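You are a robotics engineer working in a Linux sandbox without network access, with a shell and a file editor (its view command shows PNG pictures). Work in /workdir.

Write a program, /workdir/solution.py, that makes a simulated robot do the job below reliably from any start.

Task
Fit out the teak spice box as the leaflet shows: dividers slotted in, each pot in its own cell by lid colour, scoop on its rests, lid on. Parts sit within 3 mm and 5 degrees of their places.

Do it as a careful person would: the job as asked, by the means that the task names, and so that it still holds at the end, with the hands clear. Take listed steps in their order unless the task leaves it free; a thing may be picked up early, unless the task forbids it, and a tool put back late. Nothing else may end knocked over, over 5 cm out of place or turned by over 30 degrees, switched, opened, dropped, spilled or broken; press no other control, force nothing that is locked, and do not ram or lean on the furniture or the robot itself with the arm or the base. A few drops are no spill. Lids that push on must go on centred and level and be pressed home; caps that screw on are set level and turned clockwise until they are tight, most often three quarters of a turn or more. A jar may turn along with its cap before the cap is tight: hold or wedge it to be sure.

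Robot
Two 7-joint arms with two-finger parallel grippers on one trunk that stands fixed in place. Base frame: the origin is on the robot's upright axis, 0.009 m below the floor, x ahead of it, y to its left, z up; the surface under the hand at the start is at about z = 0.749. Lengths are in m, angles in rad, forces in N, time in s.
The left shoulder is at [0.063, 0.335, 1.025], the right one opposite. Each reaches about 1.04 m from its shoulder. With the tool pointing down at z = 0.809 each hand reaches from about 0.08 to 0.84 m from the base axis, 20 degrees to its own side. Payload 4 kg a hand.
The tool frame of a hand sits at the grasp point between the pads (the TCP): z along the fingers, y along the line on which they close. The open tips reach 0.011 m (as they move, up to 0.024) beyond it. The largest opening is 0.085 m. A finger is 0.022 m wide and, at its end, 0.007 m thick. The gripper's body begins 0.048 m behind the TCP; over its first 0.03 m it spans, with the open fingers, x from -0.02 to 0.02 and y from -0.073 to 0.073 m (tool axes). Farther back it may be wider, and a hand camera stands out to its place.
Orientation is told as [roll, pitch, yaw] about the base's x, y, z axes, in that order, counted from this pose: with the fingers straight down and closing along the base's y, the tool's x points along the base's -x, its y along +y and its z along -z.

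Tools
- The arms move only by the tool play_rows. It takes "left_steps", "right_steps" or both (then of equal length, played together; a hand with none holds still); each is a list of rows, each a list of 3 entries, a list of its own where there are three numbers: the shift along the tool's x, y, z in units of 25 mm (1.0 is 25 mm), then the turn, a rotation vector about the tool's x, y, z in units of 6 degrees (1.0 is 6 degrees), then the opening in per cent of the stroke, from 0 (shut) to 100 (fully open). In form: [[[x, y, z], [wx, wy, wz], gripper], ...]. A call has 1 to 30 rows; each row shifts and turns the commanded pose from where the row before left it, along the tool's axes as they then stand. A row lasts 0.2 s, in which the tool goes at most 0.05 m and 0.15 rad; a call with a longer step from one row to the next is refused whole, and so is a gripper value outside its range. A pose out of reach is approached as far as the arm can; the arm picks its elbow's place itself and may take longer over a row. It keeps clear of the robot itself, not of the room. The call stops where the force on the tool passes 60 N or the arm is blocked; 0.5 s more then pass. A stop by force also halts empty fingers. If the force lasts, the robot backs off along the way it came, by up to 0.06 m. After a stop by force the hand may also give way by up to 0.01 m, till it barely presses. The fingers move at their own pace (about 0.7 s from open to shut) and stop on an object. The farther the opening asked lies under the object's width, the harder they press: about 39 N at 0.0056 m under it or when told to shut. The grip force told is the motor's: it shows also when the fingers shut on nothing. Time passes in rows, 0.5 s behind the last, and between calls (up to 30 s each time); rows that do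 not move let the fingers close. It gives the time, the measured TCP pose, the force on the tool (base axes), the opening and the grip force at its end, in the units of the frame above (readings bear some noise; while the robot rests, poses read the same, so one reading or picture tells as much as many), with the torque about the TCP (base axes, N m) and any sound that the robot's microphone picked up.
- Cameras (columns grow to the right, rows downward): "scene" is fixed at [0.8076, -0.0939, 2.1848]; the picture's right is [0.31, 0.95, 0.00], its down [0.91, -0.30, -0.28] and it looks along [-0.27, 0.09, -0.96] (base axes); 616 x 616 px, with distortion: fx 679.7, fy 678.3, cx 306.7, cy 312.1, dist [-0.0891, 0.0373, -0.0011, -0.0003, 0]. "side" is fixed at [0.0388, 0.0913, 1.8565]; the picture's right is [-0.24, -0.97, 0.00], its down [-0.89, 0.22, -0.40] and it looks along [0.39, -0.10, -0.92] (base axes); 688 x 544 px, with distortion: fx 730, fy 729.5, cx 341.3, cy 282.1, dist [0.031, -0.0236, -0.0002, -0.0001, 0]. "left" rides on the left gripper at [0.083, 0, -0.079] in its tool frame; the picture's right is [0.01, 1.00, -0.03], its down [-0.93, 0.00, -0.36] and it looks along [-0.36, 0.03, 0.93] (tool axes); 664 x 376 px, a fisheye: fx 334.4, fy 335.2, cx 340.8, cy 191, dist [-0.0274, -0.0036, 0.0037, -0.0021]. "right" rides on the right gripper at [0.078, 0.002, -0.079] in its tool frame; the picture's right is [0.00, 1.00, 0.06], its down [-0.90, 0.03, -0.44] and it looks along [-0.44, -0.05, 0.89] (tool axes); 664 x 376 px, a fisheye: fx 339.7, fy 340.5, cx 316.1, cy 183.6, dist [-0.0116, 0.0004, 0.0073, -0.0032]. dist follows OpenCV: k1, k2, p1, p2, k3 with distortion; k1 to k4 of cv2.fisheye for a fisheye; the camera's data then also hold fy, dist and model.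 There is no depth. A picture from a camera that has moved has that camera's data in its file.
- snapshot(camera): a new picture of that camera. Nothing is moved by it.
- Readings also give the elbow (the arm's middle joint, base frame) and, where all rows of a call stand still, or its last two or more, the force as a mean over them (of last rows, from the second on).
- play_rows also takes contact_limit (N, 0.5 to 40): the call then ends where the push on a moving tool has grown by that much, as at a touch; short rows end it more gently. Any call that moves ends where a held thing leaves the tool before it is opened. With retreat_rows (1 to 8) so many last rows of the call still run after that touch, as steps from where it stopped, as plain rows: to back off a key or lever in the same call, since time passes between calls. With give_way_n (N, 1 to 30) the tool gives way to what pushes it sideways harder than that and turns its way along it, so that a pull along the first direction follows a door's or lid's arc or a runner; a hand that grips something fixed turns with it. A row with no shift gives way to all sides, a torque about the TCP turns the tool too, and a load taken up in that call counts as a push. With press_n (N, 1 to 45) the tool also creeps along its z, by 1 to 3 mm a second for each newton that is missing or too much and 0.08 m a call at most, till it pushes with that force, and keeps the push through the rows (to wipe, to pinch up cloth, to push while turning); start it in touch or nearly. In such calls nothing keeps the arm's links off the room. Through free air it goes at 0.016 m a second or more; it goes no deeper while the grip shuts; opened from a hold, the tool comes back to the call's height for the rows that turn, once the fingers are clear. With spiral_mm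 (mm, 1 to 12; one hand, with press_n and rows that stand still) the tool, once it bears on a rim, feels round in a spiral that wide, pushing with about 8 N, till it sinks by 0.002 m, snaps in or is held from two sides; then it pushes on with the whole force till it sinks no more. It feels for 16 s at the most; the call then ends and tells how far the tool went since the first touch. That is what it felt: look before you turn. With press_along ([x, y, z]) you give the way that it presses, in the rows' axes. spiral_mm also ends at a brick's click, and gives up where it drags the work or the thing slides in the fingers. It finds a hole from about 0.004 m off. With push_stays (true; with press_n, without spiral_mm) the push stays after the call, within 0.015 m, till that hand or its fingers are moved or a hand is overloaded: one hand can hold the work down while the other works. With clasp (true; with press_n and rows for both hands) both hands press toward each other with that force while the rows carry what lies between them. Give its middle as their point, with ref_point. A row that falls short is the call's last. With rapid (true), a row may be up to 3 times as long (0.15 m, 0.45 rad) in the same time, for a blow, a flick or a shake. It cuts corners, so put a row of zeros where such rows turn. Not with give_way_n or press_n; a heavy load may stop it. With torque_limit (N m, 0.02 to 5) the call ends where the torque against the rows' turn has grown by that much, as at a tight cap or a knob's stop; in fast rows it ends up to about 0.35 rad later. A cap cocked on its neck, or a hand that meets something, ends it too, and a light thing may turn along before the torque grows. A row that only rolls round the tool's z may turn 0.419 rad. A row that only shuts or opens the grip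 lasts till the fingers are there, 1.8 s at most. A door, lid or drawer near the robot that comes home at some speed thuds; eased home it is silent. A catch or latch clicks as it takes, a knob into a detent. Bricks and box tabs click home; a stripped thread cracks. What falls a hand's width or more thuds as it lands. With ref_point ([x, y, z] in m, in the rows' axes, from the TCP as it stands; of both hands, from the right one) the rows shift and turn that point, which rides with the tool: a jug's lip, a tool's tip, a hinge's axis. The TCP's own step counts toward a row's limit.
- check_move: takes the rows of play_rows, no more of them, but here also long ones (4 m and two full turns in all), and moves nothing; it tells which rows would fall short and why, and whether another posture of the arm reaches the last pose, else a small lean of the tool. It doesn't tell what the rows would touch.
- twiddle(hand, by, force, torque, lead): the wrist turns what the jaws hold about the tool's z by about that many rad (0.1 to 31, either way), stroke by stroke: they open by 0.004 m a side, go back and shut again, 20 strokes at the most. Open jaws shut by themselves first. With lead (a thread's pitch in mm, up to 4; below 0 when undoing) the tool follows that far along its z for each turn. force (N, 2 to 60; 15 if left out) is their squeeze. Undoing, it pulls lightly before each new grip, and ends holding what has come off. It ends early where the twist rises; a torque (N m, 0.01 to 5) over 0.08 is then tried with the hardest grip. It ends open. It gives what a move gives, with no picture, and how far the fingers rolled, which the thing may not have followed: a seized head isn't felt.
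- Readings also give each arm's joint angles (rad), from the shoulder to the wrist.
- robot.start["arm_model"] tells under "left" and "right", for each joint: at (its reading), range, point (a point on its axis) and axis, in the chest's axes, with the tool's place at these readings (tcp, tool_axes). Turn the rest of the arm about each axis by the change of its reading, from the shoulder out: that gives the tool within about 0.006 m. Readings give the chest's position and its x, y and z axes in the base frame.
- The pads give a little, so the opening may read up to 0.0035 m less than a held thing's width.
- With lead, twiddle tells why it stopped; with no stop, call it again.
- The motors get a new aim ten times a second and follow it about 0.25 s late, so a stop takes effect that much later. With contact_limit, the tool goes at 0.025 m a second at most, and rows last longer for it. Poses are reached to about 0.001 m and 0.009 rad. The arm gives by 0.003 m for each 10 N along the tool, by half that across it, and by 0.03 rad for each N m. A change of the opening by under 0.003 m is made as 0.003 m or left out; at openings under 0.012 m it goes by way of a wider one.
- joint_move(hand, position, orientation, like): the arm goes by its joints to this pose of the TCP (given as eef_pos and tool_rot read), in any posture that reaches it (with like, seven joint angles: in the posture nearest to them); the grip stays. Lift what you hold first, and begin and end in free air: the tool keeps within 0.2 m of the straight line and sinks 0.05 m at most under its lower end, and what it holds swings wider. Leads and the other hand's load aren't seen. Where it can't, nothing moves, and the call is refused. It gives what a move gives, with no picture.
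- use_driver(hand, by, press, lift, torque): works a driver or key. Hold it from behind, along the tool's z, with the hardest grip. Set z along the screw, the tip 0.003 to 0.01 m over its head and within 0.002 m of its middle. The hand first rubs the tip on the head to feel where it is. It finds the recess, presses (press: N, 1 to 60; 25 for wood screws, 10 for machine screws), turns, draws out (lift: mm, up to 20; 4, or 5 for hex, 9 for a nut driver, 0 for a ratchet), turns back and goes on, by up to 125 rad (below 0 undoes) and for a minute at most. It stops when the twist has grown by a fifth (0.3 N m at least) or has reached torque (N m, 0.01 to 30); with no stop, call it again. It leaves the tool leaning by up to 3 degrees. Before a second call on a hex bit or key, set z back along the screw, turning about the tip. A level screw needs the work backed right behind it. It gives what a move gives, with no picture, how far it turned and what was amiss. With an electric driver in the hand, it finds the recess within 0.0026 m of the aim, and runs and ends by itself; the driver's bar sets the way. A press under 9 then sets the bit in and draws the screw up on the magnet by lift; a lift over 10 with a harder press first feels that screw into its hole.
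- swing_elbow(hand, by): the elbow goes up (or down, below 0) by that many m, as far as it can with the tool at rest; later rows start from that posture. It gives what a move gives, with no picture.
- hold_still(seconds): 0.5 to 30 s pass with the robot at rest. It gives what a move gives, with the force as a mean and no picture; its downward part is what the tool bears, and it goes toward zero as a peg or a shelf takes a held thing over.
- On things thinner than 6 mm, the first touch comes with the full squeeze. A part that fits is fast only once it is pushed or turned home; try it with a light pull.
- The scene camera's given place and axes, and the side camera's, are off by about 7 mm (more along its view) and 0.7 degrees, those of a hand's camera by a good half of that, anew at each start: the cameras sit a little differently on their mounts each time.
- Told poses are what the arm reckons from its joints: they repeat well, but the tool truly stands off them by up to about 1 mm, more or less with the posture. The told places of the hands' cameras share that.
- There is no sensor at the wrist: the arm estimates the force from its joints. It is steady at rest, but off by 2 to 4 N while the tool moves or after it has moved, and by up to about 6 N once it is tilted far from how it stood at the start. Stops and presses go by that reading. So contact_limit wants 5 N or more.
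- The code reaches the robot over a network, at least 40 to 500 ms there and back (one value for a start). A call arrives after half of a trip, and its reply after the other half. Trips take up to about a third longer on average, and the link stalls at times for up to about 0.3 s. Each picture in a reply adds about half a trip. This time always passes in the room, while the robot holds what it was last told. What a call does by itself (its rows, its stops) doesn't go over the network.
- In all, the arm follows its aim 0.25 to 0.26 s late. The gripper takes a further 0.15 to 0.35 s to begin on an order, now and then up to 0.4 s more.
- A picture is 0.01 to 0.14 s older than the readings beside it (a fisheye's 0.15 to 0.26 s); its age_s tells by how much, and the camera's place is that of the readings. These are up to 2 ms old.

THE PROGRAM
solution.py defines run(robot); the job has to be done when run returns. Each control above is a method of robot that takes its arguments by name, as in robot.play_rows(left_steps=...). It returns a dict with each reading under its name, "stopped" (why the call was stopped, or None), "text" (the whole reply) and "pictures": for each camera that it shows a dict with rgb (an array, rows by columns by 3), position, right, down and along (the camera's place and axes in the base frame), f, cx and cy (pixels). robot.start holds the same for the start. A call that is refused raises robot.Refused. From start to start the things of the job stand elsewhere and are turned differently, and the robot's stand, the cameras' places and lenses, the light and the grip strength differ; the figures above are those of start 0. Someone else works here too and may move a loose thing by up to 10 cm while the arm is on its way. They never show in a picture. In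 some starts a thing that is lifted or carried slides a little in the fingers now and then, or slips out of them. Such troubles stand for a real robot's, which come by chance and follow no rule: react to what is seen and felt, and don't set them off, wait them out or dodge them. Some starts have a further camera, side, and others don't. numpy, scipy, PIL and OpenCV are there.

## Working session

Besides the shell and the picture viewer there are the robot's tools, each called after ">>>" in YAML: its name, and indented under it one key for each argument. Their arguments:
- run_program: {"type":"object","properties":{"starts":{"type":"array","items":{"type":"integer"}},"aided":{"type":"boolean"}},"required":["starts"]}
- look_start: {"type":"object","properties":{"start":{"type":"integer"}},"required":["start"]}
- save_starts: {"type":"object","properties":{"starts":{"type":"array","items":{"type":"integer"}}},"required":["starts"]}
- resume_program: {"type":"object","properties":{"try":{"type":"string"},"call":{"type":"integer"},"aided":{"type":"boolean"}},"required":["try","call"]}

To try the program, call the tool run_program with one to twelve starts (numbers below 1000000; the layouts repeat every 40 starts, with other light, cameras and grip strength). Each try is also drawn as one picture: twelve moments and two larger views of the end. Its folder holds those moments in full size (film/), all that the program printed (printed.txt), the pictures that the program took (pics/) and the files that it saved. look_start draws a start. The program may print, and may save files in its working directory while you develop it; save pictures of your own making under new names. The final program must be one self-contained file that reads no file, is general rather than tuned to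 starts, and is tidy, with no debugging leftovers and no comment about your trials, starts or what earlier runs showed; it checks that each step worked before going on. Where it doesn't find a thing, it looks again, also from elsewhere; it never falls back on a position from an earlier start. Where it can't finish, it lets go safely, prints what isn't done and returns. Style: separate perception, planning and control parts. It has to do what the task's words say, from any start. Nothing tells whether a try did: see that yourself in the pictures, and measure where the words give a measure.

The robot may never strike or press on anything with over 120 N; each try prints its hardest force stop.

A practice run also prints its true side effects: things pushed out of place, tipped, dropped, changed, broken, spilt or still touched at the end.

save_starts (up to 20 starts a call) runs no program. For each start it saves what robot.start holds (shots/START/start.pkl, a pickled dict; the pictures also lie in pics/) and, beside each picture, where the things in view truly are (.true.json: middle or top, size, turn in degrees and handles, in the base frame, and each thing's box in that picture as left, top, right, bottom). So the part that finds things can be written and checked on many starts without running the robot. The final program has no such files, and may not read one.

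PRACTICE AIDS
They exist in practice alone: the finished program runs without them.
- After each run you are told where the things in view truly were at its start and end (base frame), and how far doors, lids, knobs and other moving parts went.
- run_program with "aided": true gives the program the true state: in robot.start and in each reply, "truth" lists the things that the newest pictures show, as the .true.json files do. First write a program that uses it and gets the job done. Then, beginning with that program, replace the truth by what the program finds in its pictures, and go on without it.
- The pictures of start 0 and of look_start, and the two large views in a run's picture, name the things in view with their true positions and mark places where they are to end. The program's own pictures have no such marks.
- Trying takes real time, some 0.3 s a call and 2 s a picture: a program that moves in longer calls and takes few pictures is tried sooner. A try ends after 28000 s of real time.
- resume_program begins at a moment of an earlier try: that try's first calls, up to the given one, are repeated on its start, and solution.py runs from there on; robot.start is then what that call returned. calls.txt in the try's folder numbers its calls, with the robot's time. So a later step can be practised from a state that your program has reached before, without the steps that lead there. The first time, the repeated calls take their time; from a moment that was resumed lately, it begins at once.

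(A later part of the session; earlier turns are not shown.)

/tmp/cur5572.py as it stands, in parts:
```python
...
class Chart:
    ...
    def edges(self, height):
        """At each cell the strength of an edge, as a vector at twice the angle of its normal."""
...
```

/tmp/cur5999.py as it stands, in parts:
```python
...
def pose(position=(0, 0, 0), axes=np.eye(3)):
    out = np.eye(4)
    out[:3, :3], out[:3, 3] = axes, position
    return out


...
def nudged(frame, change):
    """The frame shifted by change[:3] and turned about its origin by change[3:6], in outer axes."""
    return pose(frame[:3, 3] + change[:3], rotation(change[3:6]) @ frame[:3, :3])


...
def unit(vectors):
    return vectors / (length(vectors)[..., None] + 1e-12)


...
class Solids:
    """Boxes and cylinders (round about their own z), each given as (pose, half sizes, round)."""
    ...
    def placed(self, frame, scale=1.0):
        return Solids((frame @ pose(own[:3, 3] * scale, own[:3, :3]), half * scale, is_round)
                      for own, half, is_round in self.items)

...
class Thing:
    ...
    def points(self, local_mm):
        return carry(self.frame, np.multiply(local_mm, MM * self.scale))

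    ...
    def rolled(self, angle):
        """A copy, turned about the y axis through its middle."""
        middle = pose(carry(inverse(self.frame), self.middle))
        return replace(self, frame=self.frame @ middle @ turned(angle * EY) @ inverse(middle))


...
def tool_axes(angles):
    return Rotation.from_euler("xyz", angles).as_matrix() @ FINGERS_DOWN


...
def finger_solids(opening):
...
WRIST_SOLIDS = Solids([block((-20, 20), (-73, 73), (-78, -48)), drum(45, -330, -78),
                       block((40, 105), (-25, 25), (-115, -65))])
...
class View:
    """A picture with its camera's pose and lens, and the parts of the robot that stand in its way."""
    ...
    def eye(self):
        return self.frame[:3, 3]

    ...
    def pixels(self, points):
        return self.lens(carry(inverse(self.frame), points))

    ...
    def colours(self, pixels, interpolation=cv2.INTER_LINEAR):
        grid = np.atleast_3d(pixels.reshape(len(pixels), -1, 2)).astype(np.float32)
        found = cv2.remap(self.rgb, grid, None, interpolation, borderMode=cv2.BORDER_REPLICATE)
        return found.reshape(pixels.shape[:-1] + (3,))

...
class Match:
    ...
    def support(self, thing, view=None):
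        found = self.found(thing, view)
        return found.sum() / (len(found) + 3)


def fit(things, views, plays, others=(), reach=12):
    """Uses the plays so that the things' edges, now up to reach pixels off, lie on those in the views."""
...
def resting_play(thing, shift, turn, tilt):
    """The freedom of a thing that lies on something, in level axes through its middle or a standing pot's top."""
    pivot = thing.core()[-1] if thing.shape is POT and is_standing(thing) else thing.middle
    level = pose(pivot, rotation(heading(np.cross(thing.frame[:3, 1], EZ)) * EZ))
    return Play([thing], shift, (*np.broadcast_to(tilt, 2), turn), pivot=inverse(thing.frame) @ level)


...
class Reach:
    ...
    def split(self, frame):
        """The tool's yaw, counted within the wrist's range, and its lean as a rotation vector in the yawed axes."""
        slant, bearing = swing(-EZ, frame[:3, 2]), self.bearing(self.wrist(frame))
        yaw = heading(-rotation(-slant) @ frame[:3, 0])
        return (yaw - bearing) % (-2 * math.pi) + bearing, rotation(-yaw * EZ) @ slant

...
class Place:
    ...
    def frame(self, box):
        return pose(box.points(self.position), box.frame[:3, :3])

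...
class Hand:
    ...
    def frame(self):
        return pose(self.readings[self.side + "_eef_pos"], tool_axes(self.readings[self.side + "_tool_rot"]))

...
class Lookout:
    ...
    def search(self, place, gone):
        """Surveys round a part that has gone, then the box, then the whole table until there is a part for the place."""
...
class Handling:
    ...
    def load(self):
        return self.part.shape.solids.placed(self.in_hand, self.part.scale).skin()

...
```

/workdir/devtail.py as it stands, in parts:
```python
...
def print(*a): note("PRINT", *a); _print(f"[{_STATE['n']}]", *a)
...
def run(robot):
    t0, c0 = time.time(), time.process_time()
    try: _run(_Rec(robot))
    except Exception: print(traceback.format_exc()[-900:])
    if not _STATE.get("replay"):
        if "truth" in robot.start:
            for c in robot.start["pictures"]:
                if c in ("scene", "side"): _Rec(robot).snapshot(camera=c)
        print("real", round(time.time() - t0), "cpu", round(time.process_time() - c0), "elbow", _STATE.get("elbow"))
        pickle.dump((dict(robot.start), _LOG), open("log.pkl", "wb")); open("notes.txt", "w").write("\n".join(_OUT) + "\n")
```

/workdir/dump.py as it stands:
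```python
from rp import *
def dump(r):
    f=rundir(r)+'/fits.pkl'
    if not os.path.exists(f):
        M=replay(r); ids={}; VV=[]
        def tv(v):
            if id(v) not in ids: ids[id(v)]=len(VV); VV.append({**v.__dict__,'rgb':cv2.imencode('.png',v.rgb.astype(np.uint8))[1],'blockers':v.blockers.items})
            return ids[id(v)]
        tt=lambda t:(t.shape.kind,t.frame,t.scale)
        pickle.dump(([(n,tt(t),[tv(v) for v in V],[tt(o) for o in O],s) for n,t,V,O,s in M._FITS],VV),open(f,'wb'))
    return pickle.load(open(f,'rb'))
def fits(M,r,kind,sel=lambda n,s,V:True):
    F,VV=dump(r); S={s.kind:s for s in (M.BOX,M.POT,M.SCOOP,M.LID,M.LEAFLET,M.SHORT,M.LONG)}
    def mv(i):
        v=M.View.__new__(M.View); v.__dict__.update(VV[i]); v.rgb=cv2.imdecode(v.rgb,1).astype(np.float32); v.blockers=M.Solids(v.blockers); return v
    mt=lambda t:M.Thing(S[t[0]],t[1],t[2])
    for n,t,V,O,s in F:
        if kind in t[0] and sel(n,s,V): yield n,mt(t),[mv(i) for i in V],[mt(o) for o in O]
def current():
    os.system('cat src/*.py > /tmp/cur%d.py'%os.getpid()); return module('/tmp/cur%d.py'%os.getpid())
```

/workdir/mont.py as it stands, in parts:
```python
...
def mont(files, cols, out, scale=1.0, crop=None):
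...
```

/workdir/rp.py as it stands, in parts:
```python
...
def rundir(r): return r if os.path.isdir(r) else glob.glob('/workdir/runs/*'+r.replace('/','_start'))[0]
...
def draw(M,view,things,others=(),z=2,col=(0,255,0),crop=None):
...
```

>>> run_program:
  starts: [6,7,13,14,21,39]
  aided: true

```text
start 6: the program ran to its end; ended at 967 s after 490 calls; force stops 0; side effects: none; picture: runs/017_start6/film.png
truly, at the start (base frame, m): teak spice box middle [0.578, 0.024, 0.76], turned -94.0 degrees; short divider middle [0.396, -0.277, 0.761], turned 92.0 degrees; short divider middle [0.437, -0.263, 0.761], turned -86.0 degrees; short divider middle [0.46, -0.275, 0.761], turned 92.0 degrees; long divider middle [0.382, 0.307, 0.761], turned 94.0 degrees; long divider middle [0.414, 0.309, 0.761], turned 94.0 degrees; turmeric pot middle [0.533, 0.22, 0.776], turned 144.0 degrees; pepper pot middle [0.675, 0.472, 0.773], turned 29.0 degrees; chilli pot middle [0.662, 0.233, 0.776], turned 116.0 degrees; salt pot middle [0.591, 0.334, 0.776], turned -16.0 degrees; cardamom pot middle [0.642, 0.363, 0.776], turned 61.0 degrees; urad dal pot middle [0.579, 0.277, 0.776], turned 44.0 degrees; cloves pot middle [0.514, 0.298, 0.776], turned -120.0 degrees; toor dal pot middle [0.515, 0.36, 0.776], turned -91.0 degrees; cumin pot middle [0.595, 0.204, 0.776], turned 136.0 degrees; hing pot middle [0.513, 0.448, 0.776], turned -31.0 degrees
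truly, at the end (base frame, m): teak spice box middle [0.578, 0.024, 0.76], turned -94.0 degrees; short divider middle [0.589, -0.031, 0.763], turned -4.0 degrees; short divider middle [0.592, 0.023, 0.763], turned 176.0 degrees; short divider middle [0.596, 0.076, 0.763], turned -4.0 degrees; long divider middle [0.619, 0.021, 0.763], turned 86.0 degrees; long divider middle [0.566, 0.025, 0.763], turned 86.0 degrees; turmeric pot middle [0.651, 0.098, 0.777], turned 126.0 degrees; pepper pot middle [0.648, 0.047, 0.777], turned -34.0 degrees; chilli pot middle [0.645, -0.009, 0.777], turned 112.0 degrees; salt pot middle [0.64, -0.062, 0.777], turned -66.0 degrees; cardamom pot middle [0.598, 0.102, 0.777], turned 42.0 degrees; urad dal pot middle [0.594, 0.049, 0.777], turned 26.0 degrees; cloves pot middle [0.59, -0.005, 0.777], turned -137.0 degrees; toor dal pot middle [0.587, -0.058, 0.777], turned -110.0 degrees; cumin pot middle [0.545, 0.108, 0.777], turned 116.0 degrees; hing pot middle [0.541, 0.054, 0.777], turned -65.0 degrees
[488] the spice box is fitted out
[490] real 1096 cpu 75 elbow (0.36, 117)

start 7: the program ran to its end; ended at 1137 s after 532 calls; force stops 0; side effects: none; picture: runs/017_start7/film.png
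truly, at the start (base frame, m): teak spice box middle [0.566, 0.026, 0.767], turned -81.0 degrees; short divider middle [0.403, -0.309, 0.768], turned 97.0 degrees; short divider middle [0.436, -0.305, 0.768], turned 97.0 degrees; short divider middle [0.47, -0.301, 0.768], turned 97.0 degrees; long divider middle [0.396, 0.302, 0.768], turned 98.0 degrees; long divider middle [0.416, 0.302, 0.768], turned 96.0 degrees; turmeric pot middle [0.625, 0.206, 0.783], turned -162.0 degrees; pepper pot middle [0.675, 0.278, 0.783], turned 53.0 degrees; chilli pot middle [0.652, 0.449, 0.783], turned -124.0 degrees; salt pot middle [0.498, 0.347, 0.783], turned 87.0 degrees; cardamom pot middle [0.492, 0.438, 0.783], turned -12.0 degrees; urad dal pot middle [0.59, 0.455, 0.783], turned -65.0 degrees; cloves pot middle [0.516, 0.286, 0.783], turned 175.0 degrees; toor dal pot middle [0.579, 0.37, 0.783], turned 165.0 degrees; cumin pot middle [0.653, 0.375, 0.783], turned -147.0 degrees; hing pot middle [0.603, 0.274, 0.783], turned -151.0 degrees
truly, at the end (base frame, m): teak spice box middle [0.566, 0.026, 0.767], turned -81.0 degrees; short divider middle [0.581, 0.027, 0.77], turned -171.0 degrees; short divider middle [0.589, -0.028, 0.77], turned -171.0 degrees; short divider middle [0.572, 0.083, 0.77], turned -171.0 degrees; long divider middle [0.608, 0.031, 0.77], turned 99.0 degrees; long divider middle [0.553, 0.023, 0.77], turned 99.0 degrees; turmeric pot middle [0.624, 0.119, 0.784], turned -168.0 degrees; pepper pot middle [0.631, 0.064, 0.784], turned 47.0 degrees; chilli pot middle [0.639, 0.009, 0.784], turned -159.0 degrees; salt pot middle [0.65, -0.047, 0.784], turned 48.0 degrees; cardamom pot middle [0.568, 0.11, 0.784], turned -32.0 degrees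; urad dal pot middle [0.577, 0.055, 0.784], turned -100.0 degrees; cloves pot middle [0.586, 0.0, 0.784], turned 155.0 degrees; toor dal pot middle [0.594, -0.055, 0.784], turned 129.0 degrees; cumin pot middle [0.512, 0.103, 0.784], turned -168.0 degrees; hing pot middle [0.521, 0.047, 0.784], turned -172.0 degrees
[264] orange pot: it is not between the fingers
[530] the spice box is fitted out
[532] real 1290 cpu 111 elbow (0.392, 281)

start 13: the program ran to its end; ended at 1006 s after 490 calls; force stops 0; side effects: none; picture: runs/017_start13/film.png
truly, at the start (base frame, m): teak spice box middle [0.528, 0.069, 0.752], turned -98.0 degrees; short divider middle [0.324, -0.292, 0.753], turned 94.0 degrees; short divider middle [0.346, -0.294, 0.753], turned 94.0 degrees; short divider middle [0.391, -0.288, 0.753], turned 94.0 degrees; long divider middle [0.346, 0.384, 0.753], turned 84.0 degrees; long divider middle [0.38, 0.38, 0.753], turned 84.0 degrees; turmeric pot middle [0.549, 0.268, 0.768], turned -137.0 degrees; pepper pot middle [0.482, 0.279, 0.768], turned -88.0 degrees; chilli pot middle [0.477, 0.466, 0.768], turned 10.0 degrees; salt pot middle [0.624, 0.38, 0.768], turned -5.0 degrees; cardamom pot middle [0.614, 0.317, 0.768], turned -84.0 degrees; urad dal pot middle [0.536, 0.532, 0.761], turned -88.0 degrees; cloves pot middle [0.503, 0.412, 0.768], turned 59.0 degrees; toor dal pot middle [0.483, 0.346, 0.768], turned -145.0 degrees; cumin pot middle [0.625, 0.239, 0.768], turned -87.0 degrees; hing pot middle [0.539, 0.326, 0.768], turned -78.0 degrees
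truly, at the end (base frame, m): teak spice box middle [0.528, 0.069, 0.752], turned -98.0 degrees; short divider middle [0.549, 0.122, 0.755], turned 172.0 degrees; short divider middle [0.542, 0.067, 0.755], turned 172.0 degrees; short divider middle [0.534, 0.012, 0.755], turned -8.0 degrees; long divider middle [0.514, 0.07, 0.755], turned 82.0 degrees; long divider middle [0.569, 0.063, 0.755], turned 82.0 degrees; turmeric pot middle [0.609, 0.142, 0.77], turned -143.0 degrees; pepper pot middle [0.601, 0.087, 0.77], turned -111.0 degrees; chilli pot middle [0.594, 0.032, 0.77], turned -28.0 degrees; salt pot middle [0.586, -0.025, 0.77], turned -26.0 degrees; cardamom pot middle [0.553, 0.15, 0.77], turned -107.0 degrees; urad dal pot middle [0.545, 0.095, 0.77], turned -127.0 degrees; cloves pot middle [0.537, 0.039, 0.77], turned 21.0 degrees; toor dal pot middle [0.53, -0.015, 0.77], turned -168.0 degrees; cumin pot middle [0.498, 0.157, 0.77], turned -111.0 degrees; hing pot middle [0.491, 0.102, 0.77], turned -101.0 degrees
[488] the spice box is fitted out
[490] real 1103 cpu 74 elbow (0.388, 164)

start 14: the program ran to its end; ended at 1399 s after 579 calls; force stops 0; side effects: none; picture: runs/017_start14/film.png
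truly, at the start (base frame, m): teak spice box middle [0.477, 0.078, 0.77], turned -77.0 degrees; short divider middle [0.309, -0.253, 0.771], turned 93.0 degrees; short divider middle [0.343, -0.251, 0.771], turned 93.0 degrees; short divider middle [0.367, -0.253, 0.771], turned 93.0 degrees; long divider middle [0.291, 0.377, 0.771], turned 98.0 degrees; long divider middle [0.343, 0.365, 0.771], turned 98.0 degrees; turmeric pot middle [0.423, 0.427, 0.786], turned 30.0 degrees; pepper pot middle [0.569, 0.572, 0.784], turned 17.0 degrees; chilli pot middle [0.582, 0.469, 0.786], turned -37.0 degrees; salt pot middle [0.427, 0.361, 0.786], turned -164.0 degrees; cardamom pot middle [0.443, 0.283, 0.786], turned -166.0 degrees; urad dal pot middle [0.595, 0.374, 0.786], turned -43.0 degrees; cloves pot middle [0.491, 0.428, 0.786], turned 94.0 degrees; toor dal pot middle [0.517, 0.293, 0.786], turned -33.0 degrees; cumin pot middle [0.492, 0.51, 0.786], turned -73.0 degrees; hing pot middle [0.579, 0.314, 0.786], turned -40.0 degrees
truly, at the end (base frame, m): teak spice box middle [0.477, 0.078, 0.77], turned -77.0 degrees; short divider middle [0.504, 0.026, 0.773], turned 13.0 degrees; short divider middle [0.492, 0.081, 0.773], turned 13.0 degrees; short divider middle [0.479, 0.136, 0.773], turned 13.0 degrees; long divider middle [0.464, 0.075, 0.773], turned 103.0 degrees; long divider middle [0.52, 0.087, 0.773], turned 103.0 degrees; turmeric pot middle [0.529, 0.176, 0.788], turned 13.0 degrees; pepper pot middle [0.542, 0.121, 0.788], turned -74.0 degrees; chilli pot middle [0.554, 0.067, 0.788], turned -65.0 degrees; salt pot middle [0.567, 0.011, 0.788], turned 163.0 degrees; cardamom pot middle [0.473, 0.165, 0.788], turned -165.0 degrees;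 urad dal pot middle [0.485, 0.108, 0.788], turned -90.0 degrees; cloves pot middle [0.499, 0.054, 0.788], turned 67.0 degrees; toor dal pot middle [0.512, -0.002, 0.788], turned -49.0 degrees; cumin pot middle [0.417, 0.152, 0.788], turned -105.0 degrees; hing pot middle [0.431, 0.096, 0.788], turned -57.0 degrees
[288] purple pot: it is not between the fingers
[474] scoop: it is not between the fingers
[502] scoop: it is not between the fingers
[577] the spice box is fitted out
[579] real 1678 cpu 359 elbow (0.4429, 220)

start 21: the program ran to its end; ended at 1007 s after 488 calls; force stops 0; side effects: none; picture: runs/017_start21/film.png
truly, at the start (base frame, m): teak spice box middle [0.454, -0.118, 0.772], turned -88.0 degrees; short divider middle [0.232, -0.415, 0.773], turned -99.0 degrees; short divider middle [0.269, -0.421, 0.773], turned 81.0 degrees; short divider middle [0.295, -0.413, 0.773], turned 81.0 degrees; long divider middle [0.292, 0.217, 0.773], turned 85.0 degrees; long divider middle [0.328, 0.205, 0.773], turned 85.0 degrees; turmeric pot middle [0.54, 0.312, 0.789], turned 17.0 degrees; pepper pot middle [0.517, 0.172, 0.789], turned -172.0 degrees; chilli pot middle [0.426, 0.18, 0.789], turned 37.0 degrees; salt pot middle [0.504, 0.093, 0.789], turned -40.0 degrees; cardamom pot middle [0.581, 0.237, 0.789], turned -33.0 degrees; urad dal pot middle [0.584, 0.151, 0.789], turned -80.0 degrees; cloves pot middle [0.476, 0.312, 0.789], turned 126.0 degrees; toor dal pot middle [0.426, 0.101, 0.789], turned 38.0 degrees; cumin pot middle [0.581, 0.07, 0.789], turned 44.0 degrees; hing pot middle [0.617, 0.318, 0.789], turned 172.0 degrees
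truly, at the end (base frame, m): teak spice box middle [0.454, -0.118, 0.772], turned -88.0 degrees; short divider middle [0.472, -0.178, 0.775], turned 2.0 degrees; short divider middle [0.469, -0.118, 0.775], turned -178.0 degrees; short divider middle [0.467, -0.057, 0.775], turned -178.0 degrees; long divider middle [0.439, -0.119, 0.775], turned 92.0 degrees; long divider middle [0.5, -0.117, 0.775], turned 92.0 degrees; turmeric pot middle [0.526, -0.025, 0.791], turned -10.0 degrees; pepper pot middle [0.528, -0.087, 0.791], turned 175.0 degrees; chilli pot middle [0.532, -0.146, 0.791], turned 23.0 degrees; salt pot middle [0.534, -0.207, 0.791], turned -53.0 degrees; cardamom pot middle [0.466, -0.027, 0.791], turned -60.0 degrees; urad dal pot middle [0.468, -0.087, 0.791], turned -95.0 degrees; cloves pot middle [0.47, -0.148, 0.791], turned 98.0 degrees; toor dal pot middle [0.473, -0.209, 0.791], turned 24.0 degrees; cumin pot middle [0.405, -0.029, 0.791], turned 30.0 degrees; hing pot middle [0.408, -0.09, 0.791], turned 130.0 degrees
[486] the spice box is fitted out
[488] real 1122 cpu 60 elbow (0.317, 40)

start 39: the program ran to its end; ended at 1303 s after 545 calls; force stops 0; side effects: none; picture: runs/017_start39/film.png
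truly, at the start (base frame, m): teak spice box middle [0.582, -0.121, 0.767], turned -93.0 degrees; short divider middle [0.329, -0.427, 0.768], turned 87.0 degrees; short divider middle [0.366, -0.429, 0.768], turned -81.0 degrees; short divider middle [0.403, -0.431, 0.768], turned 87.0 degrees; long divider middle [0.406, 0.235, 0.768], turned 88.0 degrees; long divider middle [0.437, 0.22, 0.768], turned 85.0 degrees; turmeric pot middle [0.542, 0.171, 0.785], turned -90.0 degrees; pepper pot middle [0.626, 0.175, 0.785], turned 70.0 degrees; chilli pot middle [0.607, 0.08, 0.785], turned -44.0 degrees; salt pot middle [0.553, 0.241, 0.785], turned -34.0 degrees; cardamom pot middle [0.725, 0.323, 0.785], turned -138.0 degrees; urad dal pot middle [0.717, 0.16, 0.785], turned 137.0 degrees; cloves pot middle [0.646, 0.334, 0.785], turned -119.0 degrees; toor dal pot middle [0.692, 0.063, 0.785], turned 148.0 degrees; cumin pot middle [0.646, 0.25, 0.785], turned -42.0 degrees; hing pot middle [0.546, 0.105, 0.785], turned 15.0 degrees
truly, at the end (base frame, m): teak spice box middle [0.582, -0.121, 0.767], turned -93.0 degrees; short divider middle [0.597, -0.122, 0.77], turned 177.0 degrees; short divider middle [0.594, -0.183, 0.77], turned -3.0 degrees; short divider middle [0.601, -0.061, 0.77], turned 177.0 degrees; long divider middle [0.567, -0.12, 0.77], turned 87.0 degrees; long divider middle [0.628, -0.123, 0.77], turned 87.0 degrees; turmeric pot middle [0.665, -0.034, 0.787], turned -109.0 degrees; pepper pot middle [0.661, -0.093, 0.787], turned 50.0 degrees; chilli pot middle [0.657, -0.156, 0.787], turned -46.0 degrees; salt pot middle [0.652, -0.218, 0.787], turned -68.0 degrees; cardamom pot middle [0.603, -0.031, 0.787], turned -157.0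 degrees; urad dal pot middle [0.6, -0.091, 0.787], turned 118.0 degrees; cloves pot middle [0.597, -0.153, 0.787], turned -153.0 degrees; toor dal pot middle [0.592, -0.214, 0.787], turned 131.0 degrees; cumin pot middle [0.542, -0.026, 0.787], turned -60.0 degrees; hing pot middle [0.538, -0.088, 0.787], turned -2.0 degrees
[195] red pot: it is no longer where it was
[471] scoop: it is not between the fingers
[543] the spice box is fitted out
[545] real 1466 cpu 206 elbow (0.3169, 40)
```

```bash
cd /workdir && cat /tmp/f1 /tmp/f2 | cut -c1-260; grep -n -A22 "PRINT orange" runs/017_start7/notes.txt | grep -v "track.*True" | cut -c1-260
```

```text
3 [ 0.47 -0.03] t807 jm4 cpu38 
4 [ 0.66 -0.01] t825 jm3 cpu27 start:rack42@3
5 [0.65 0.02] t837 jm4 cpu21 
7 [0.57 0.03] t837 jm6 cpu57 scoop:elbowbackr25@282
8 [ 0.54 -0.02] t819 jm5 cpu67 start:rack73@3
9 [ 0.6  -0.04] t802 jm3 cpu42 
10 [ 0.63 -0.02] t807 jm3 cpu79 
11 [ 0.54 -0.08] t811 jm5 cpu31 start:rack70@25 start:elbowbackl-43@29 right_short:elbowbackl17@31
12 [ 0.59 -0.1 ] t826 jm5 cpu41 start:rack35@3 start:elbowbackl21@27 front_long:rack74@97 pot2:rack60@148 scoop:rack67@277
14 [0.48 0.08] t815 jm3 cpu66 
15 [ 0.47 -0.01] t815 jm4 cpu48 pot0:leafletl17@116 pot5:leafletl19@179
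16 [0.69 0.01] t852 jm6 cpu29 start:rack71@3 pot0:bigjmr-56@114
17 [ 0.61 -0.06] t809 jm4 cpu28 
18 [ 0.63 -0.03] t830 jm5 cpu37 
19 [ 0.49 -0.05] t857 jm7 cpu93 start:rack60@3 start:elbowbackl-22@29 middle_short:elbowbackl-117@49
20 [ 0.6  -0.03] t801 jm5 cpu34 start:rack68@3
22 [0.53 0.02] t818 jm5 cpu40 
23 [ 0.58 -0.02] t800 jm4 cpu25 
24 [0.64 0.1 ] t831 jm8 cpu39 
25 [0.7  0.04] t848 jm7 cpu24 
26 [ 0.72 -0.06] t824 jm7 cpu42 start:rack47@3
27 [0.6  0.01] t832 jm6 cpu74 start:rack17@3
28 [ 0.47 -0.04] t822 jm3 cpu79 start:elbowbackl-88@27 start:bigjml-22@26 pot9:leafletl19@242
29 [ 0.72 -0.03] t840 jm8 cpu46 pot2:rack63@150
30 [0.51 0.04] t843 jm6 cpu85 
31 [0.58 0.01] t806 jm6 cpu58 
32 [ 0.68 -0.01] t841 jm7 cpu59 start:rack9@3
33 [ 0.68 -0.05] t824 jm5 cpu36 start:gap131@3 left_short:rack75@59
34 [0.53 0.  ] t847 jm5 cpu81 
35 [0.58 0.02] t822 jm4 cpu34 lid:rack72@297
36 [0.67 0.01] t822 jm4 cpu33 start:rack32@3
37 [0.46 0.02] t897 jm7 cpu64 start:gap119@3 left_short:elbowbackl22@62 front_long:bigjmr-58@99 pot9:leafletl17@257
38 [ 0.53 -0.  ] t808 jm4 cpu22 
39 [ 0.58 -0.12] t821 jm4 cpu18 start:rack36@23 start:elbowbackl20@27 back_long:rack71@79 pot0:rack53@113 lid:rack49@294
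158:[264 576s] PRINT orange pot: it is not between the fingers
159-[264 576s] lose pot orange
160-[264 576s] survey [0.58 0.37 0.78] cpu 69
170-[276 606s] lead pot 0.76 (np.float64(0.76), 391, 0.2) [531.3 398.2 781.1] lean 0.2 x [-0.35  0.94 -0.  ] z [-0.  0.  1.]
171-[276 606s] inspect [0.53 0.4  0.78] pot
175-[284 638s] colours purple grey green red teal white blue brown black yellow pink orange 28
176-[284 638s] add pot 0.73 (np.float64(0.71), 284, 0.0) [531.1 398.1 781.9] lean 0.1 x [ 1.  0. -0.] z [ 0. -0.  1.] orange [254.96 169.49  97.79]
177-[284 638s]   RESULT orange pot None
178-[284 638s] ===== orange pot
180-[288 658s] take cost 0.08: left cost 0.02 gap 12.0 yaw -180 tilt 0 hold [ 0.    0.   65.47] -> left cost 0.06 gap 6.0 yaw -216 tilt 0 hold [ 0.    0.   65.47] 
```

```bash
cd /workdir && sed -n '/===== scoop/,/===== lid/p' runs/017_start14/notes.txt | grep -v "track.*True pot\|fit box\|colours" | cut -c1-230 | head -70
```

```text
[453 974s] ===== scoop
[458 988s] track  True box sup 0.77 0.75/115 0.76/113 moved [ 0.48  0.89  0.15  0.   -0.    0.12]
[458 988s] lose scoop 
[458 988s] inspect [0.37 0.39 0.77] scoop
[464 1005s] track  True box sup 0.76 0.67/25 0.79/48 0.16/2 moved [-0.13 -1.16  0.    0.   -0.   -0.  ]
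[464 1005s] add scoop 0.70 (np.float64(0.7), 133, 0.0) [368.2 387.7 770.9] lean 150.4 x [-0.86 -0.12  0.49] z [-0.49 -0.08 -0.87]  None
[466 1040s] track  True scoop sup 0.65 0.65/41 moved [ 0.14  0.1   0.57  0.09  0.01 -0.11]
[466 1040s] take cost 9.07: left cost 0.19 gap 12.0 yaw -82 tilt 12 hold [ 12.02  14.27 -16.54] -> right cost 0.13 gap 6.0 yaw -77 tilt 0 hold [  0.   -22.12  20.81] MEETING [0.43 0.   0.93]
[470 1081s]   width 21.1 of 11.9 err [-0.05 -0.27  1.06 -0.13  0.05 -0.38] force [-1.3, -1.2, 1.1]
[474 1087s] PRINT scoop: it is not between the fingers
[474 1087s] lose scoop 
[474 1087s] survey [0.37 0.39 0.77] cpu 209
[483 1108s] track  True box sup 0.80 0.46/16 0.83/79 0.80/71 0.76/83 moved [ 0.42  1.19 -0.03  0.01 -0.01  0.01]
[483 1108s] lead scoop 0.75 (np.float64(0.73), 222, 0.0) [368.5 387.9 772.2] lean 6.9 x [0.98 0.15 0.11] z [-0.11  0.04  0.99]
[483 1108s] lead scoop 0.47 (np.float64(0.48), 154, 0.2) [624.9 344.9 762.5] lean 5.4 x [0.99 0.1  0.04] z [-0.05  0.08  1.  ]
[483 1108s] inspect [0.37 0.39 0.77] scoop
[489 1133s] track  True box sup 0.80 0.64/21 0.83/63 0.00/0 moved [-0.11 -0.93  0.04  0.   -0.   -0.1 ]
[489 1133s] add scoop 0.70 (np.float64(0.7), 135, 0.0) [368.3 387.3 771.2] lean 154.9 x [-0.9  -0.13  0.42] z [-0.42 -0.06 -0.91]  None
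[489 1133s]   RESULT scoop None
[489 1133s] ===== scoop
[492 1174s] track  True scoop sup 0.53 0.53/42 moved [ 0.62 -1.01  0.08  0.04  0.    0.2 ]
[492 1174s] take cost 9.25: right cost 0.20 gap 12.0 yaw -80 tilt 22 hold [ 12.16 -28.44 -16.74] -> left cost 0.08 gap 6.0 yaw -257 tilt 0 hold [ 0.   11.06 20.81] MEETING [0.45 0.   0.93]
[498 1221s]   width 21.5 of 11.9 err [ 0.14  0.62  0.36  0.08  0.18 -0.43] force [0.8, 1.2, 1.9]
[502 1227s] PRINT scoop: it is not between the fingers
[502 1227s] lose scoop 
[502 1227s] survey [0.37 0.39 0.77] cpu 332
[512 1253s] track  True box sup 0.79 0.71/56 0.71/20 0.81/111 0.76/70 moved [ 0.42  1.17  0.18  0.01 -0.    0.09]
[512 1253s] lead scoop 0.75 (np.float64(0.73), 222, 0.0) [368.5 387.8 773.1] lean 7.9 x [0.98 0.15 0.13] z [-0.14  0.02  0.99]
[512 1253s] lead scoop 0.55 (np.float64(0.54), 152, 0.1) [600.8 502.8 764.4] lean 6.8 x [-0.98 -0.14 -0.12] z [-0.12 -0.02  0.99]
[512 1253s] inspect [0.37 0.39 0.77] scoop
[520 1284s] track  True box sup 0.70 0.56/17 0.77/30 0.54/21 moved [-0.11 -0.58 -0.14 -0.   -0.   -0.03]
[520 1284s] add scoop 0.71 (np.float64(0.69), 163, 0.0) [368.4 387.1 771.6] lean 3.7 x [0.99 0.15 0.06] z [-0.06  0.    1.  ]  None
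[520 1284s]   RESULT scoop None
[520 1284s] ===== scoop
[523 1303s] track  True scoop sup 0.61 0.61/56 moved [-0.38 -1.05  0.09 -0.21 -0.06  0.18]
[523 1303s] take cost 2.40: left cost 0.24 gap 12.0 yaw -81 tilt 4 hold [ 0.    0.   20.81] -> left cost 0.66 gap 6.0 yaw -77 tilt 0 hold [ 0.    0.   20.81] 
[529 1321s]   width 11.7 of 11.9 err [ 0.06  0.11  0.58 -0.03  0.22  0.34] force [-2.4, -0.5, 2.3]
[534 1329s]    fit scoop sup 0.57 0.62/30 0.48/34 moved [ 0.41 -0.29 -1.25  0.52  0.14  1.17]
[534 1329s]    fit scoop sup 0.56 0.57/30 0.51/34 moved [ 0.22  0.5  -1.15  2.52 -0.02  0.99]
[534 1329s]    fit scoop sup 0.60 0.63/31 0.52/34 moved [ 0.2   0.46 -1.17 -0.29 11.94  1.22]
[537 1331s]    fit scoop sup 0.57 0.59/30 0.51/31 moved [ 0.37  0.08 -1.02  0.67  0.09  1.19]
[537 1331s]    fit scoop sup 0.59 0.60/31 0.53/31 moved [ 0.46 -0.02 -0.31  1.89 -0.02  1.11]
[537 1331s]    fit scoop sup 0.60 0.60/31 0.54/31 moved [ 0.14  1.12 -0.75  0.41 13.49  1.26]
[540 1336s] STOP stopped in row 7 (left hand): the force on the tool changed by as much as was asked; the commanded pose now lies on the row's line, as far along as th [('left', [-1.9, 2.3, 3.0])]
[542 1336s]    fit scoop sup 0.61 0.59/29 0.57/29 moved [ 0.54 -0.11 -1.16 -0.1  -0.26  0.35]
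[542 1336s]    fit scoop sup 0.61 0.60/27 0.57/28 moved [ 0.19  0.39 -1.65  1.15 -3.34 -0.01]
[542 1336s]    fit scoop sup 0.63 0.64/29 0.56/30 moved [ 0.58 -0.39 -1.69 -0.31 -5.07  0.59]
[542 1336s]   inserted [ 0.46  0.66  2.6  -0.84 -0.26 -0.62] force [-1.9, 2.3, 3.0] width 10.9
[548 1343s] track  True scoop sup 0.61 0.48/43 0.68/52 moved [-0.67  0.02 -3.64 -0.27 -0.07  0.62]
[548 1343s]   RESULT scoop [-0.1   0.34 -1.03 -1.11 -0.33 -0.  ]
[548 1343s] ===== lid
```

```bash
cd /workdir && for s in 6 7 13 21 39; do echo "-- $s"; grep "add scoop\|RESULT scoop\|PRINT scoop" runs/017_start$s/notes.txt | sed 's/np.float64//' | cut -c1-150; done; cat > sv.py <<'EOF'
"""python sv.py RUN:call:x,y,z ... crops round a 3D point"""
from dump import *
M=current()
def view_at(L,n):
    c=L[n-1][2]; (cam,p),=c['pictures'].items(); return M.View({**p,'rgb':cv2.imdecode(p['rgb'],1)},cam,M.Solids(),np.eye(4))
def crop(v,P,z=6,size=(400,330)):
    c=v.pixels(np.array(P)); im=cv2.getRectSubPix(v.rgb[...,::-1].astype(np.uint8),(size[0]//z,size[1]//z),tuple(map(float,c))); return cv2.resize(im,size,interpolation=cv2.INTER_CUBIC)
EOF
cat > q.py <<'EOF'
from sv import *
s,L=load('017/14'); ims=[]
for n in range(459,524):
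    if L[n-1][0]=='snapshot' and not 474<n<513:
        v=view_at(L,n); ims.append(crop(v,[.3685+.0075,.3875-.05,.772])); cv2.putText(ims[-1],str(n),(3,14),0,.5,(0,255,255))
mont(ims,4,'v/a.png')
EOF
python q.py
```

```text
-- 6
[47 119s] add scoop 0.71 ((0.69), 212, 0.0) [455.7 312.3 763. ] lean 3.3 x [1.   0.07 0.05] z [-0.05  0.02  1.  ]  None
[429 849s] add scoop 0.63 ((0.61), 159, 0.0) [455.9 312.7 762.2] lean 4.2 x [ 1.    0.06 -0.07] z [0.07 0.02 1.  ]  None
[455 900s]   RESULT scoop [ 0.06  0.56 -0.18 -0.62  0.17 -0.04]
-- 7
[47 124s] add scoop 0.72 ((0.7), 206, 0.0) [459.  305.5 765.6] lean 5.9 x [0.99 0.11 0.09] z [-0.09  0.05  0.99]  None
[468 999s] add scoop 0.54 ((0.61), 157, 0.7) [459.5 306.5 766.9] lean 10.5 x [ 0.98  0.1  -0.18] z [0.18 0.03 0.98]  None
[501 1073s]   RESULT scoop [ 0.15  0.28  1.1  -0.71 -0.1   0.09]
-- 13
[47 122s] add scoop 0.71 ((0.69), 221, 0.0) [390.4 312.8 748.5] lean 10.5 x [-0.98  0.11  0.17] z [ 0.16 -0.09  0.98]  None
[429 877s] add scoop 0.71 ((0.69), 157, 0.0) [390.9 313.5 750. ] lean 12.2 x [-0.97  0.1   0.21] z [ 0.2  -0.07  0.98]  None
[456 937s]   RESULT scoop [-0.15 -0.15 -0.14 -0.58  0.04  0.09]
-- 21
[53 137s] add scoop 0.65 ((0.63), 224, 0.0) [375.4 209.2 773.3] lean 3.1 x [ 0.99 -0.1  -0.05] z [0.05 0.02 1.  ]  None
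[432 894s] add scoop 0.59 ((0.57), 161, 0.0) [375.9 209.7 772.9] lean 8.7 x [ 0.98 -0.09 -0.15] z [ 0.15 -0.01  0.99]  None
[458 950s]   RESULT scoop [ 0.26 -0.09  2.45 -0.12 -0.33  0.03]
-- 39
[51 139s] add scoop 0.68 ((0.67), 216, 0.0) [483.9 215.3 769.2] lean 11.9 x [ 0.97 -0.1   0.21] z [-0.2   0.03  0.98]  None
[459 1035s] add scoop 0.66 ((0.67), 137, 0.1) [483.9 215.8 768.6] lean 129.3 x [-0.63  0.06  0.77] z [-0.77  0.08 -0.63]  None
[471 1130s] PRINT scoop: it is not between the fingers
[487 1184s] add scoop 0.64 ((0.63), 158, 0.1) [484.2 214.8 769.3] lean 3.8 x [ 0.99 -0.09  0.06] z [-0.06  0.03  1.  ]  None
[487 1184s]   RESULT scoop None
[513 1240s]   RESULT scoop [ 0.2  -0.94  1.14 -0.93  0.44 -0.12]
```

View /workdir/v/a.png

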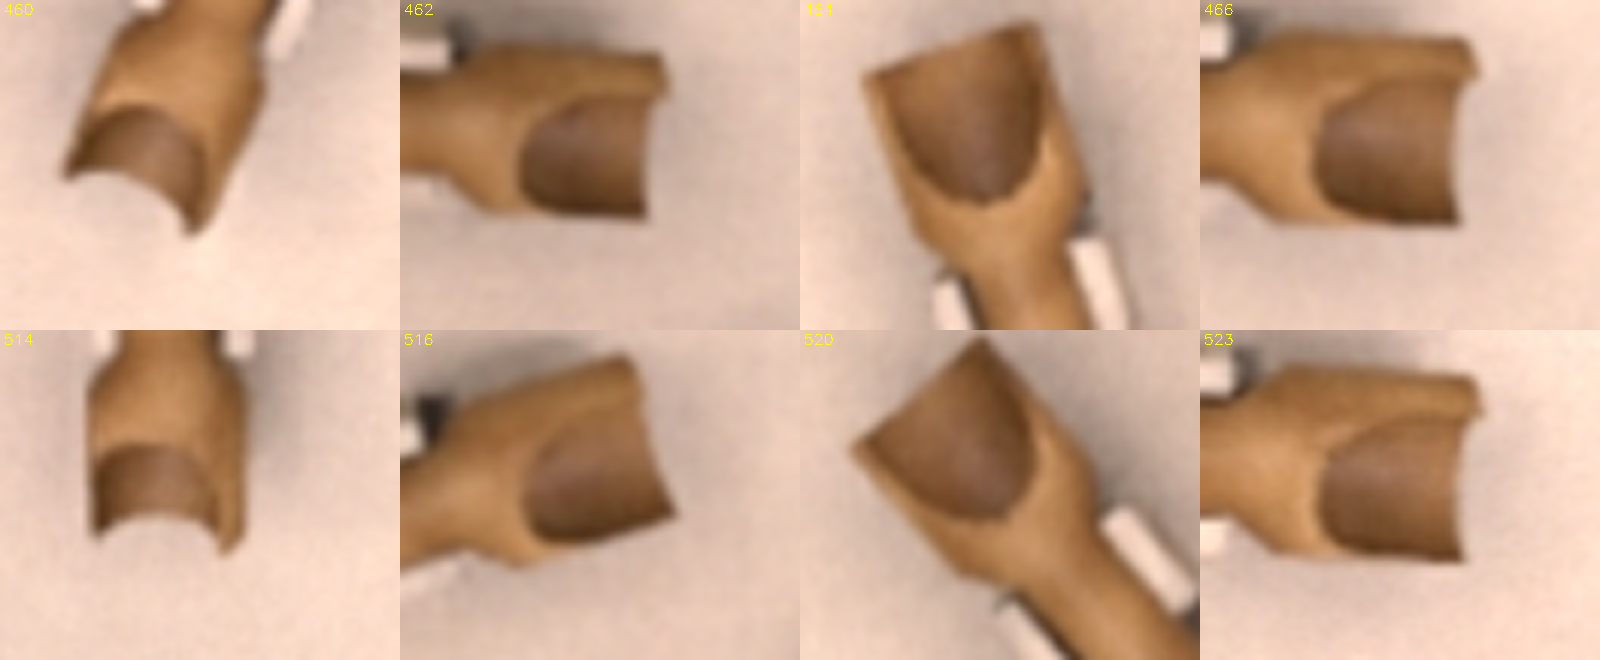

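```bash
cd /workdir && cat >> sv.py <<'EOF'
import re
def corrections(r):
    l=[l for l in open(rundir(r)+'/notes.txt') if '] calibrate' in l][-1]
    out={k:M.nudged(np.eye(4),np.array(v.split(','),float)*np.r_[[1e-3]*3,[M.DEG]*3]) for k,v in re.findall(r"'(\w+)': array\(\[([^\]]*)\]",l)}
    return out,float(re.search(r'\] \S+ (\S+) box',l).group(1))
def true_view(L,n,cor):
    c=L[n-1][2]; (cam,p),=c['pictures'].items(); R=next(L[i][2] for i in range(n-1,0,-1) if isinstance(L[i][2],dict) and 'left_eef_pos' in L[i][2]); B=M.Solids()
    for s in('left','right'):
        f=M.pose(R[s+'_eef_pos'],M.tool_axes(R[s+'_tool_rot'])); B+=M.finger_solids(R[s+'_width']).placed(f)
        if s!=cam: B+=M.WRIST_SOLIDS.placed(f)
    v=M.View({**p,'rgb':cv2.imdecode(p['rgb'],1)},cam,B,cor[cam]); v.n=n; return v
def scoop_sets(r):
    """(scoop, views) at each time a scoop was added"""
    s,L=load(r); cor,scale=corrections(r)
    for l in open(rundir(r)+'/notes.txt'):
        if 'add scoop' in l:
            n=int(l[1:l.index(' ')]); mid,x,z=[np.array(a.split(),float) for a in re.findall(r'\[([-\d. ]+)\]',l)[:3]]; z=M.unit(z); y=M.unit(np.cross(z,x))
            ns=[i for i in range(n,0,-1) if L[i-1][0]=='snapshot'][:4 if n<80 else 3]
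            yield M.Thing(M.SCOOP,M.pose(mid/1e3,np.c_[np.cross(y,z),y,z]),scale),[true_view(L,i,cor) for i in ns[::-1]]
def roll_of(t): return np.degrees(np.arctan2(-t.frame[2,0],t.frame[2,2]))
EOF
cat > q.py <<'EOF'
from sv import *
ims=[]
for r in('017/14','017/21'):
  for t,V in list(scoop_sets(r))[1:4:2]:
    t=t.rolled(-roll_of(t)*M.DEG); m=M.fit([t],V,[M.resting_play(t,2,2,(3,.01))]); print(roll_of(t),m.support(t),t.frame[2,1])
    for v in V:
        im=draw(M,v,[t],z=8); c=v.pixels(t.points((0,-48,0)))*8; ims.append(cv2.getRectSubPix(im,(520,400),tuple(map(float,c))))
mont(ims,3,'v/a.png')
EOF
python q.py
```

```text
0.0016879734076340937 0.6389925304867727 -0.024324427610697447
-7.096805633747734e-05 0.6875875844715447 -0.007514657584008899
-0.00565250002849612 0.5511632395160709 -0.027838770689369206
```

View /workdir/v/a.png

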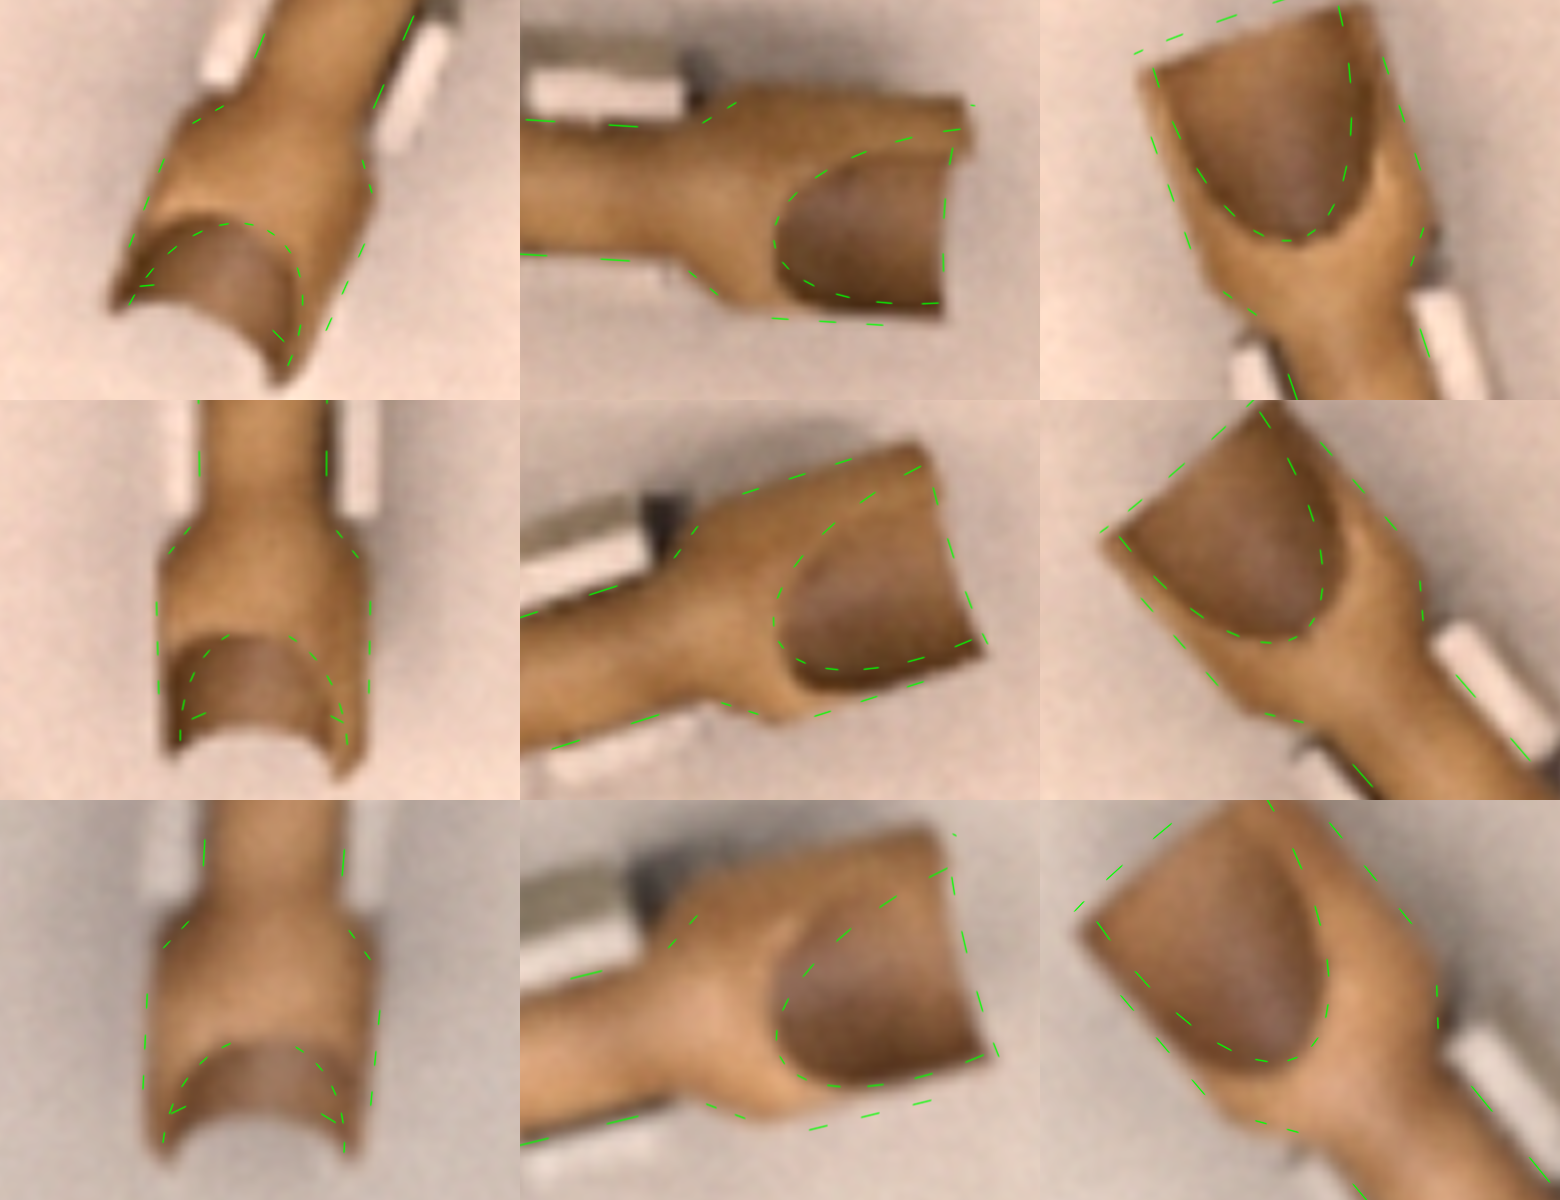

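```bash
cd /workdir && cat > q.py <<'EOF'
from sv import *
from dataclasses import replace
sets=[]
for r in('017/14','017/21','017/6','017/7','017/39','017/13'):
  for t,V in scoop_sets(r):
    sets.append((r,t.frame,t.scale,[{**v.__dict__,'rgb':v.rgb.astype(np.uint8),'blockers':v.blockers.items} for v in V]))
pickle.dump(sets,open('/tmp/scoops.pkl','wb'))
EOF
python q.py; cat >> sv.py <<'EOF'
from dataclasses import replace
def scoops(f='/tmp/scoops.pkl'):
    out=[]
    for r,fr,s,VV in pickle.load(open(f,'rb')):
        V=[]
        for d in VV:
            v=M.View.__new__(M.View); v.__dict__.update(d); v.rgb=v.rgb.astype(np.float32); v.blockers=M.Solids(v.blockers); V.append(v)
        out.append((r,M.Thing(M.SCOOP,fr,s),V))
    return out
EOF
cat > q.py <<'EOF'
from sv import *
ims=[]
S=M.SCOOP; bare=replace(S,edges=S.edges[S.edges[:,1]>0])
for r,t,V in [x for x in scoops() if len(x[2])==3][:6:1]:
    t=t.rolled(-roll_of(t)*M.DEG); t.shape=bare; m=M.fit([t],V,[M.resting_play(t,2,2,(3,.01))]); print(r,round(m.support(t),2),np.degrees(t.frame[2,1]).round(2),t.middle)
    th,y=np.meshgrid(np.radians(np.arange(-120,121,1.)),np.arange(-35,-75,-.2)); P=t.points(np.dstack([10.6*np.sin(th),y,10.6*np.cos(th)]))
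    for v in V:
        im=v.colours(v.pixels(P),cv2.INTER_CUBIC); nrm=np.dstack([np.sin(th),0*y,np.cos(th)])@t.frame[:3,:3].T; im[((v.eye-P)*nrm).sum(-1)<0]*=.6
        im=np.clip(im[...,::-1],0,255).astype(np.uint8).copy(); im[::25,::5]=(0,255,0); im[::5,::30]=(0,255,0); ims.append(im)
mont(ims,6,'v/a.png')
EOF
python q.py
```

```text
017/14 0.75 0.43 [0.36839453 0.3862547  0.77104238]
017/14 0.77 0.37 [0.36841196 0.38660519 0.77141096]
017/14 0.78 0.17 [0.36847528 0.38653822 0.77146204]
017/21 0.63 0.08 [0.37577735 0.20818613 0.77286681]
017/6 0.65 0.56 [0.45611437 0.31153212 0.76162255]
017/7 0.63 0.76 [0.459463   0.30530655 0.76636185]
```

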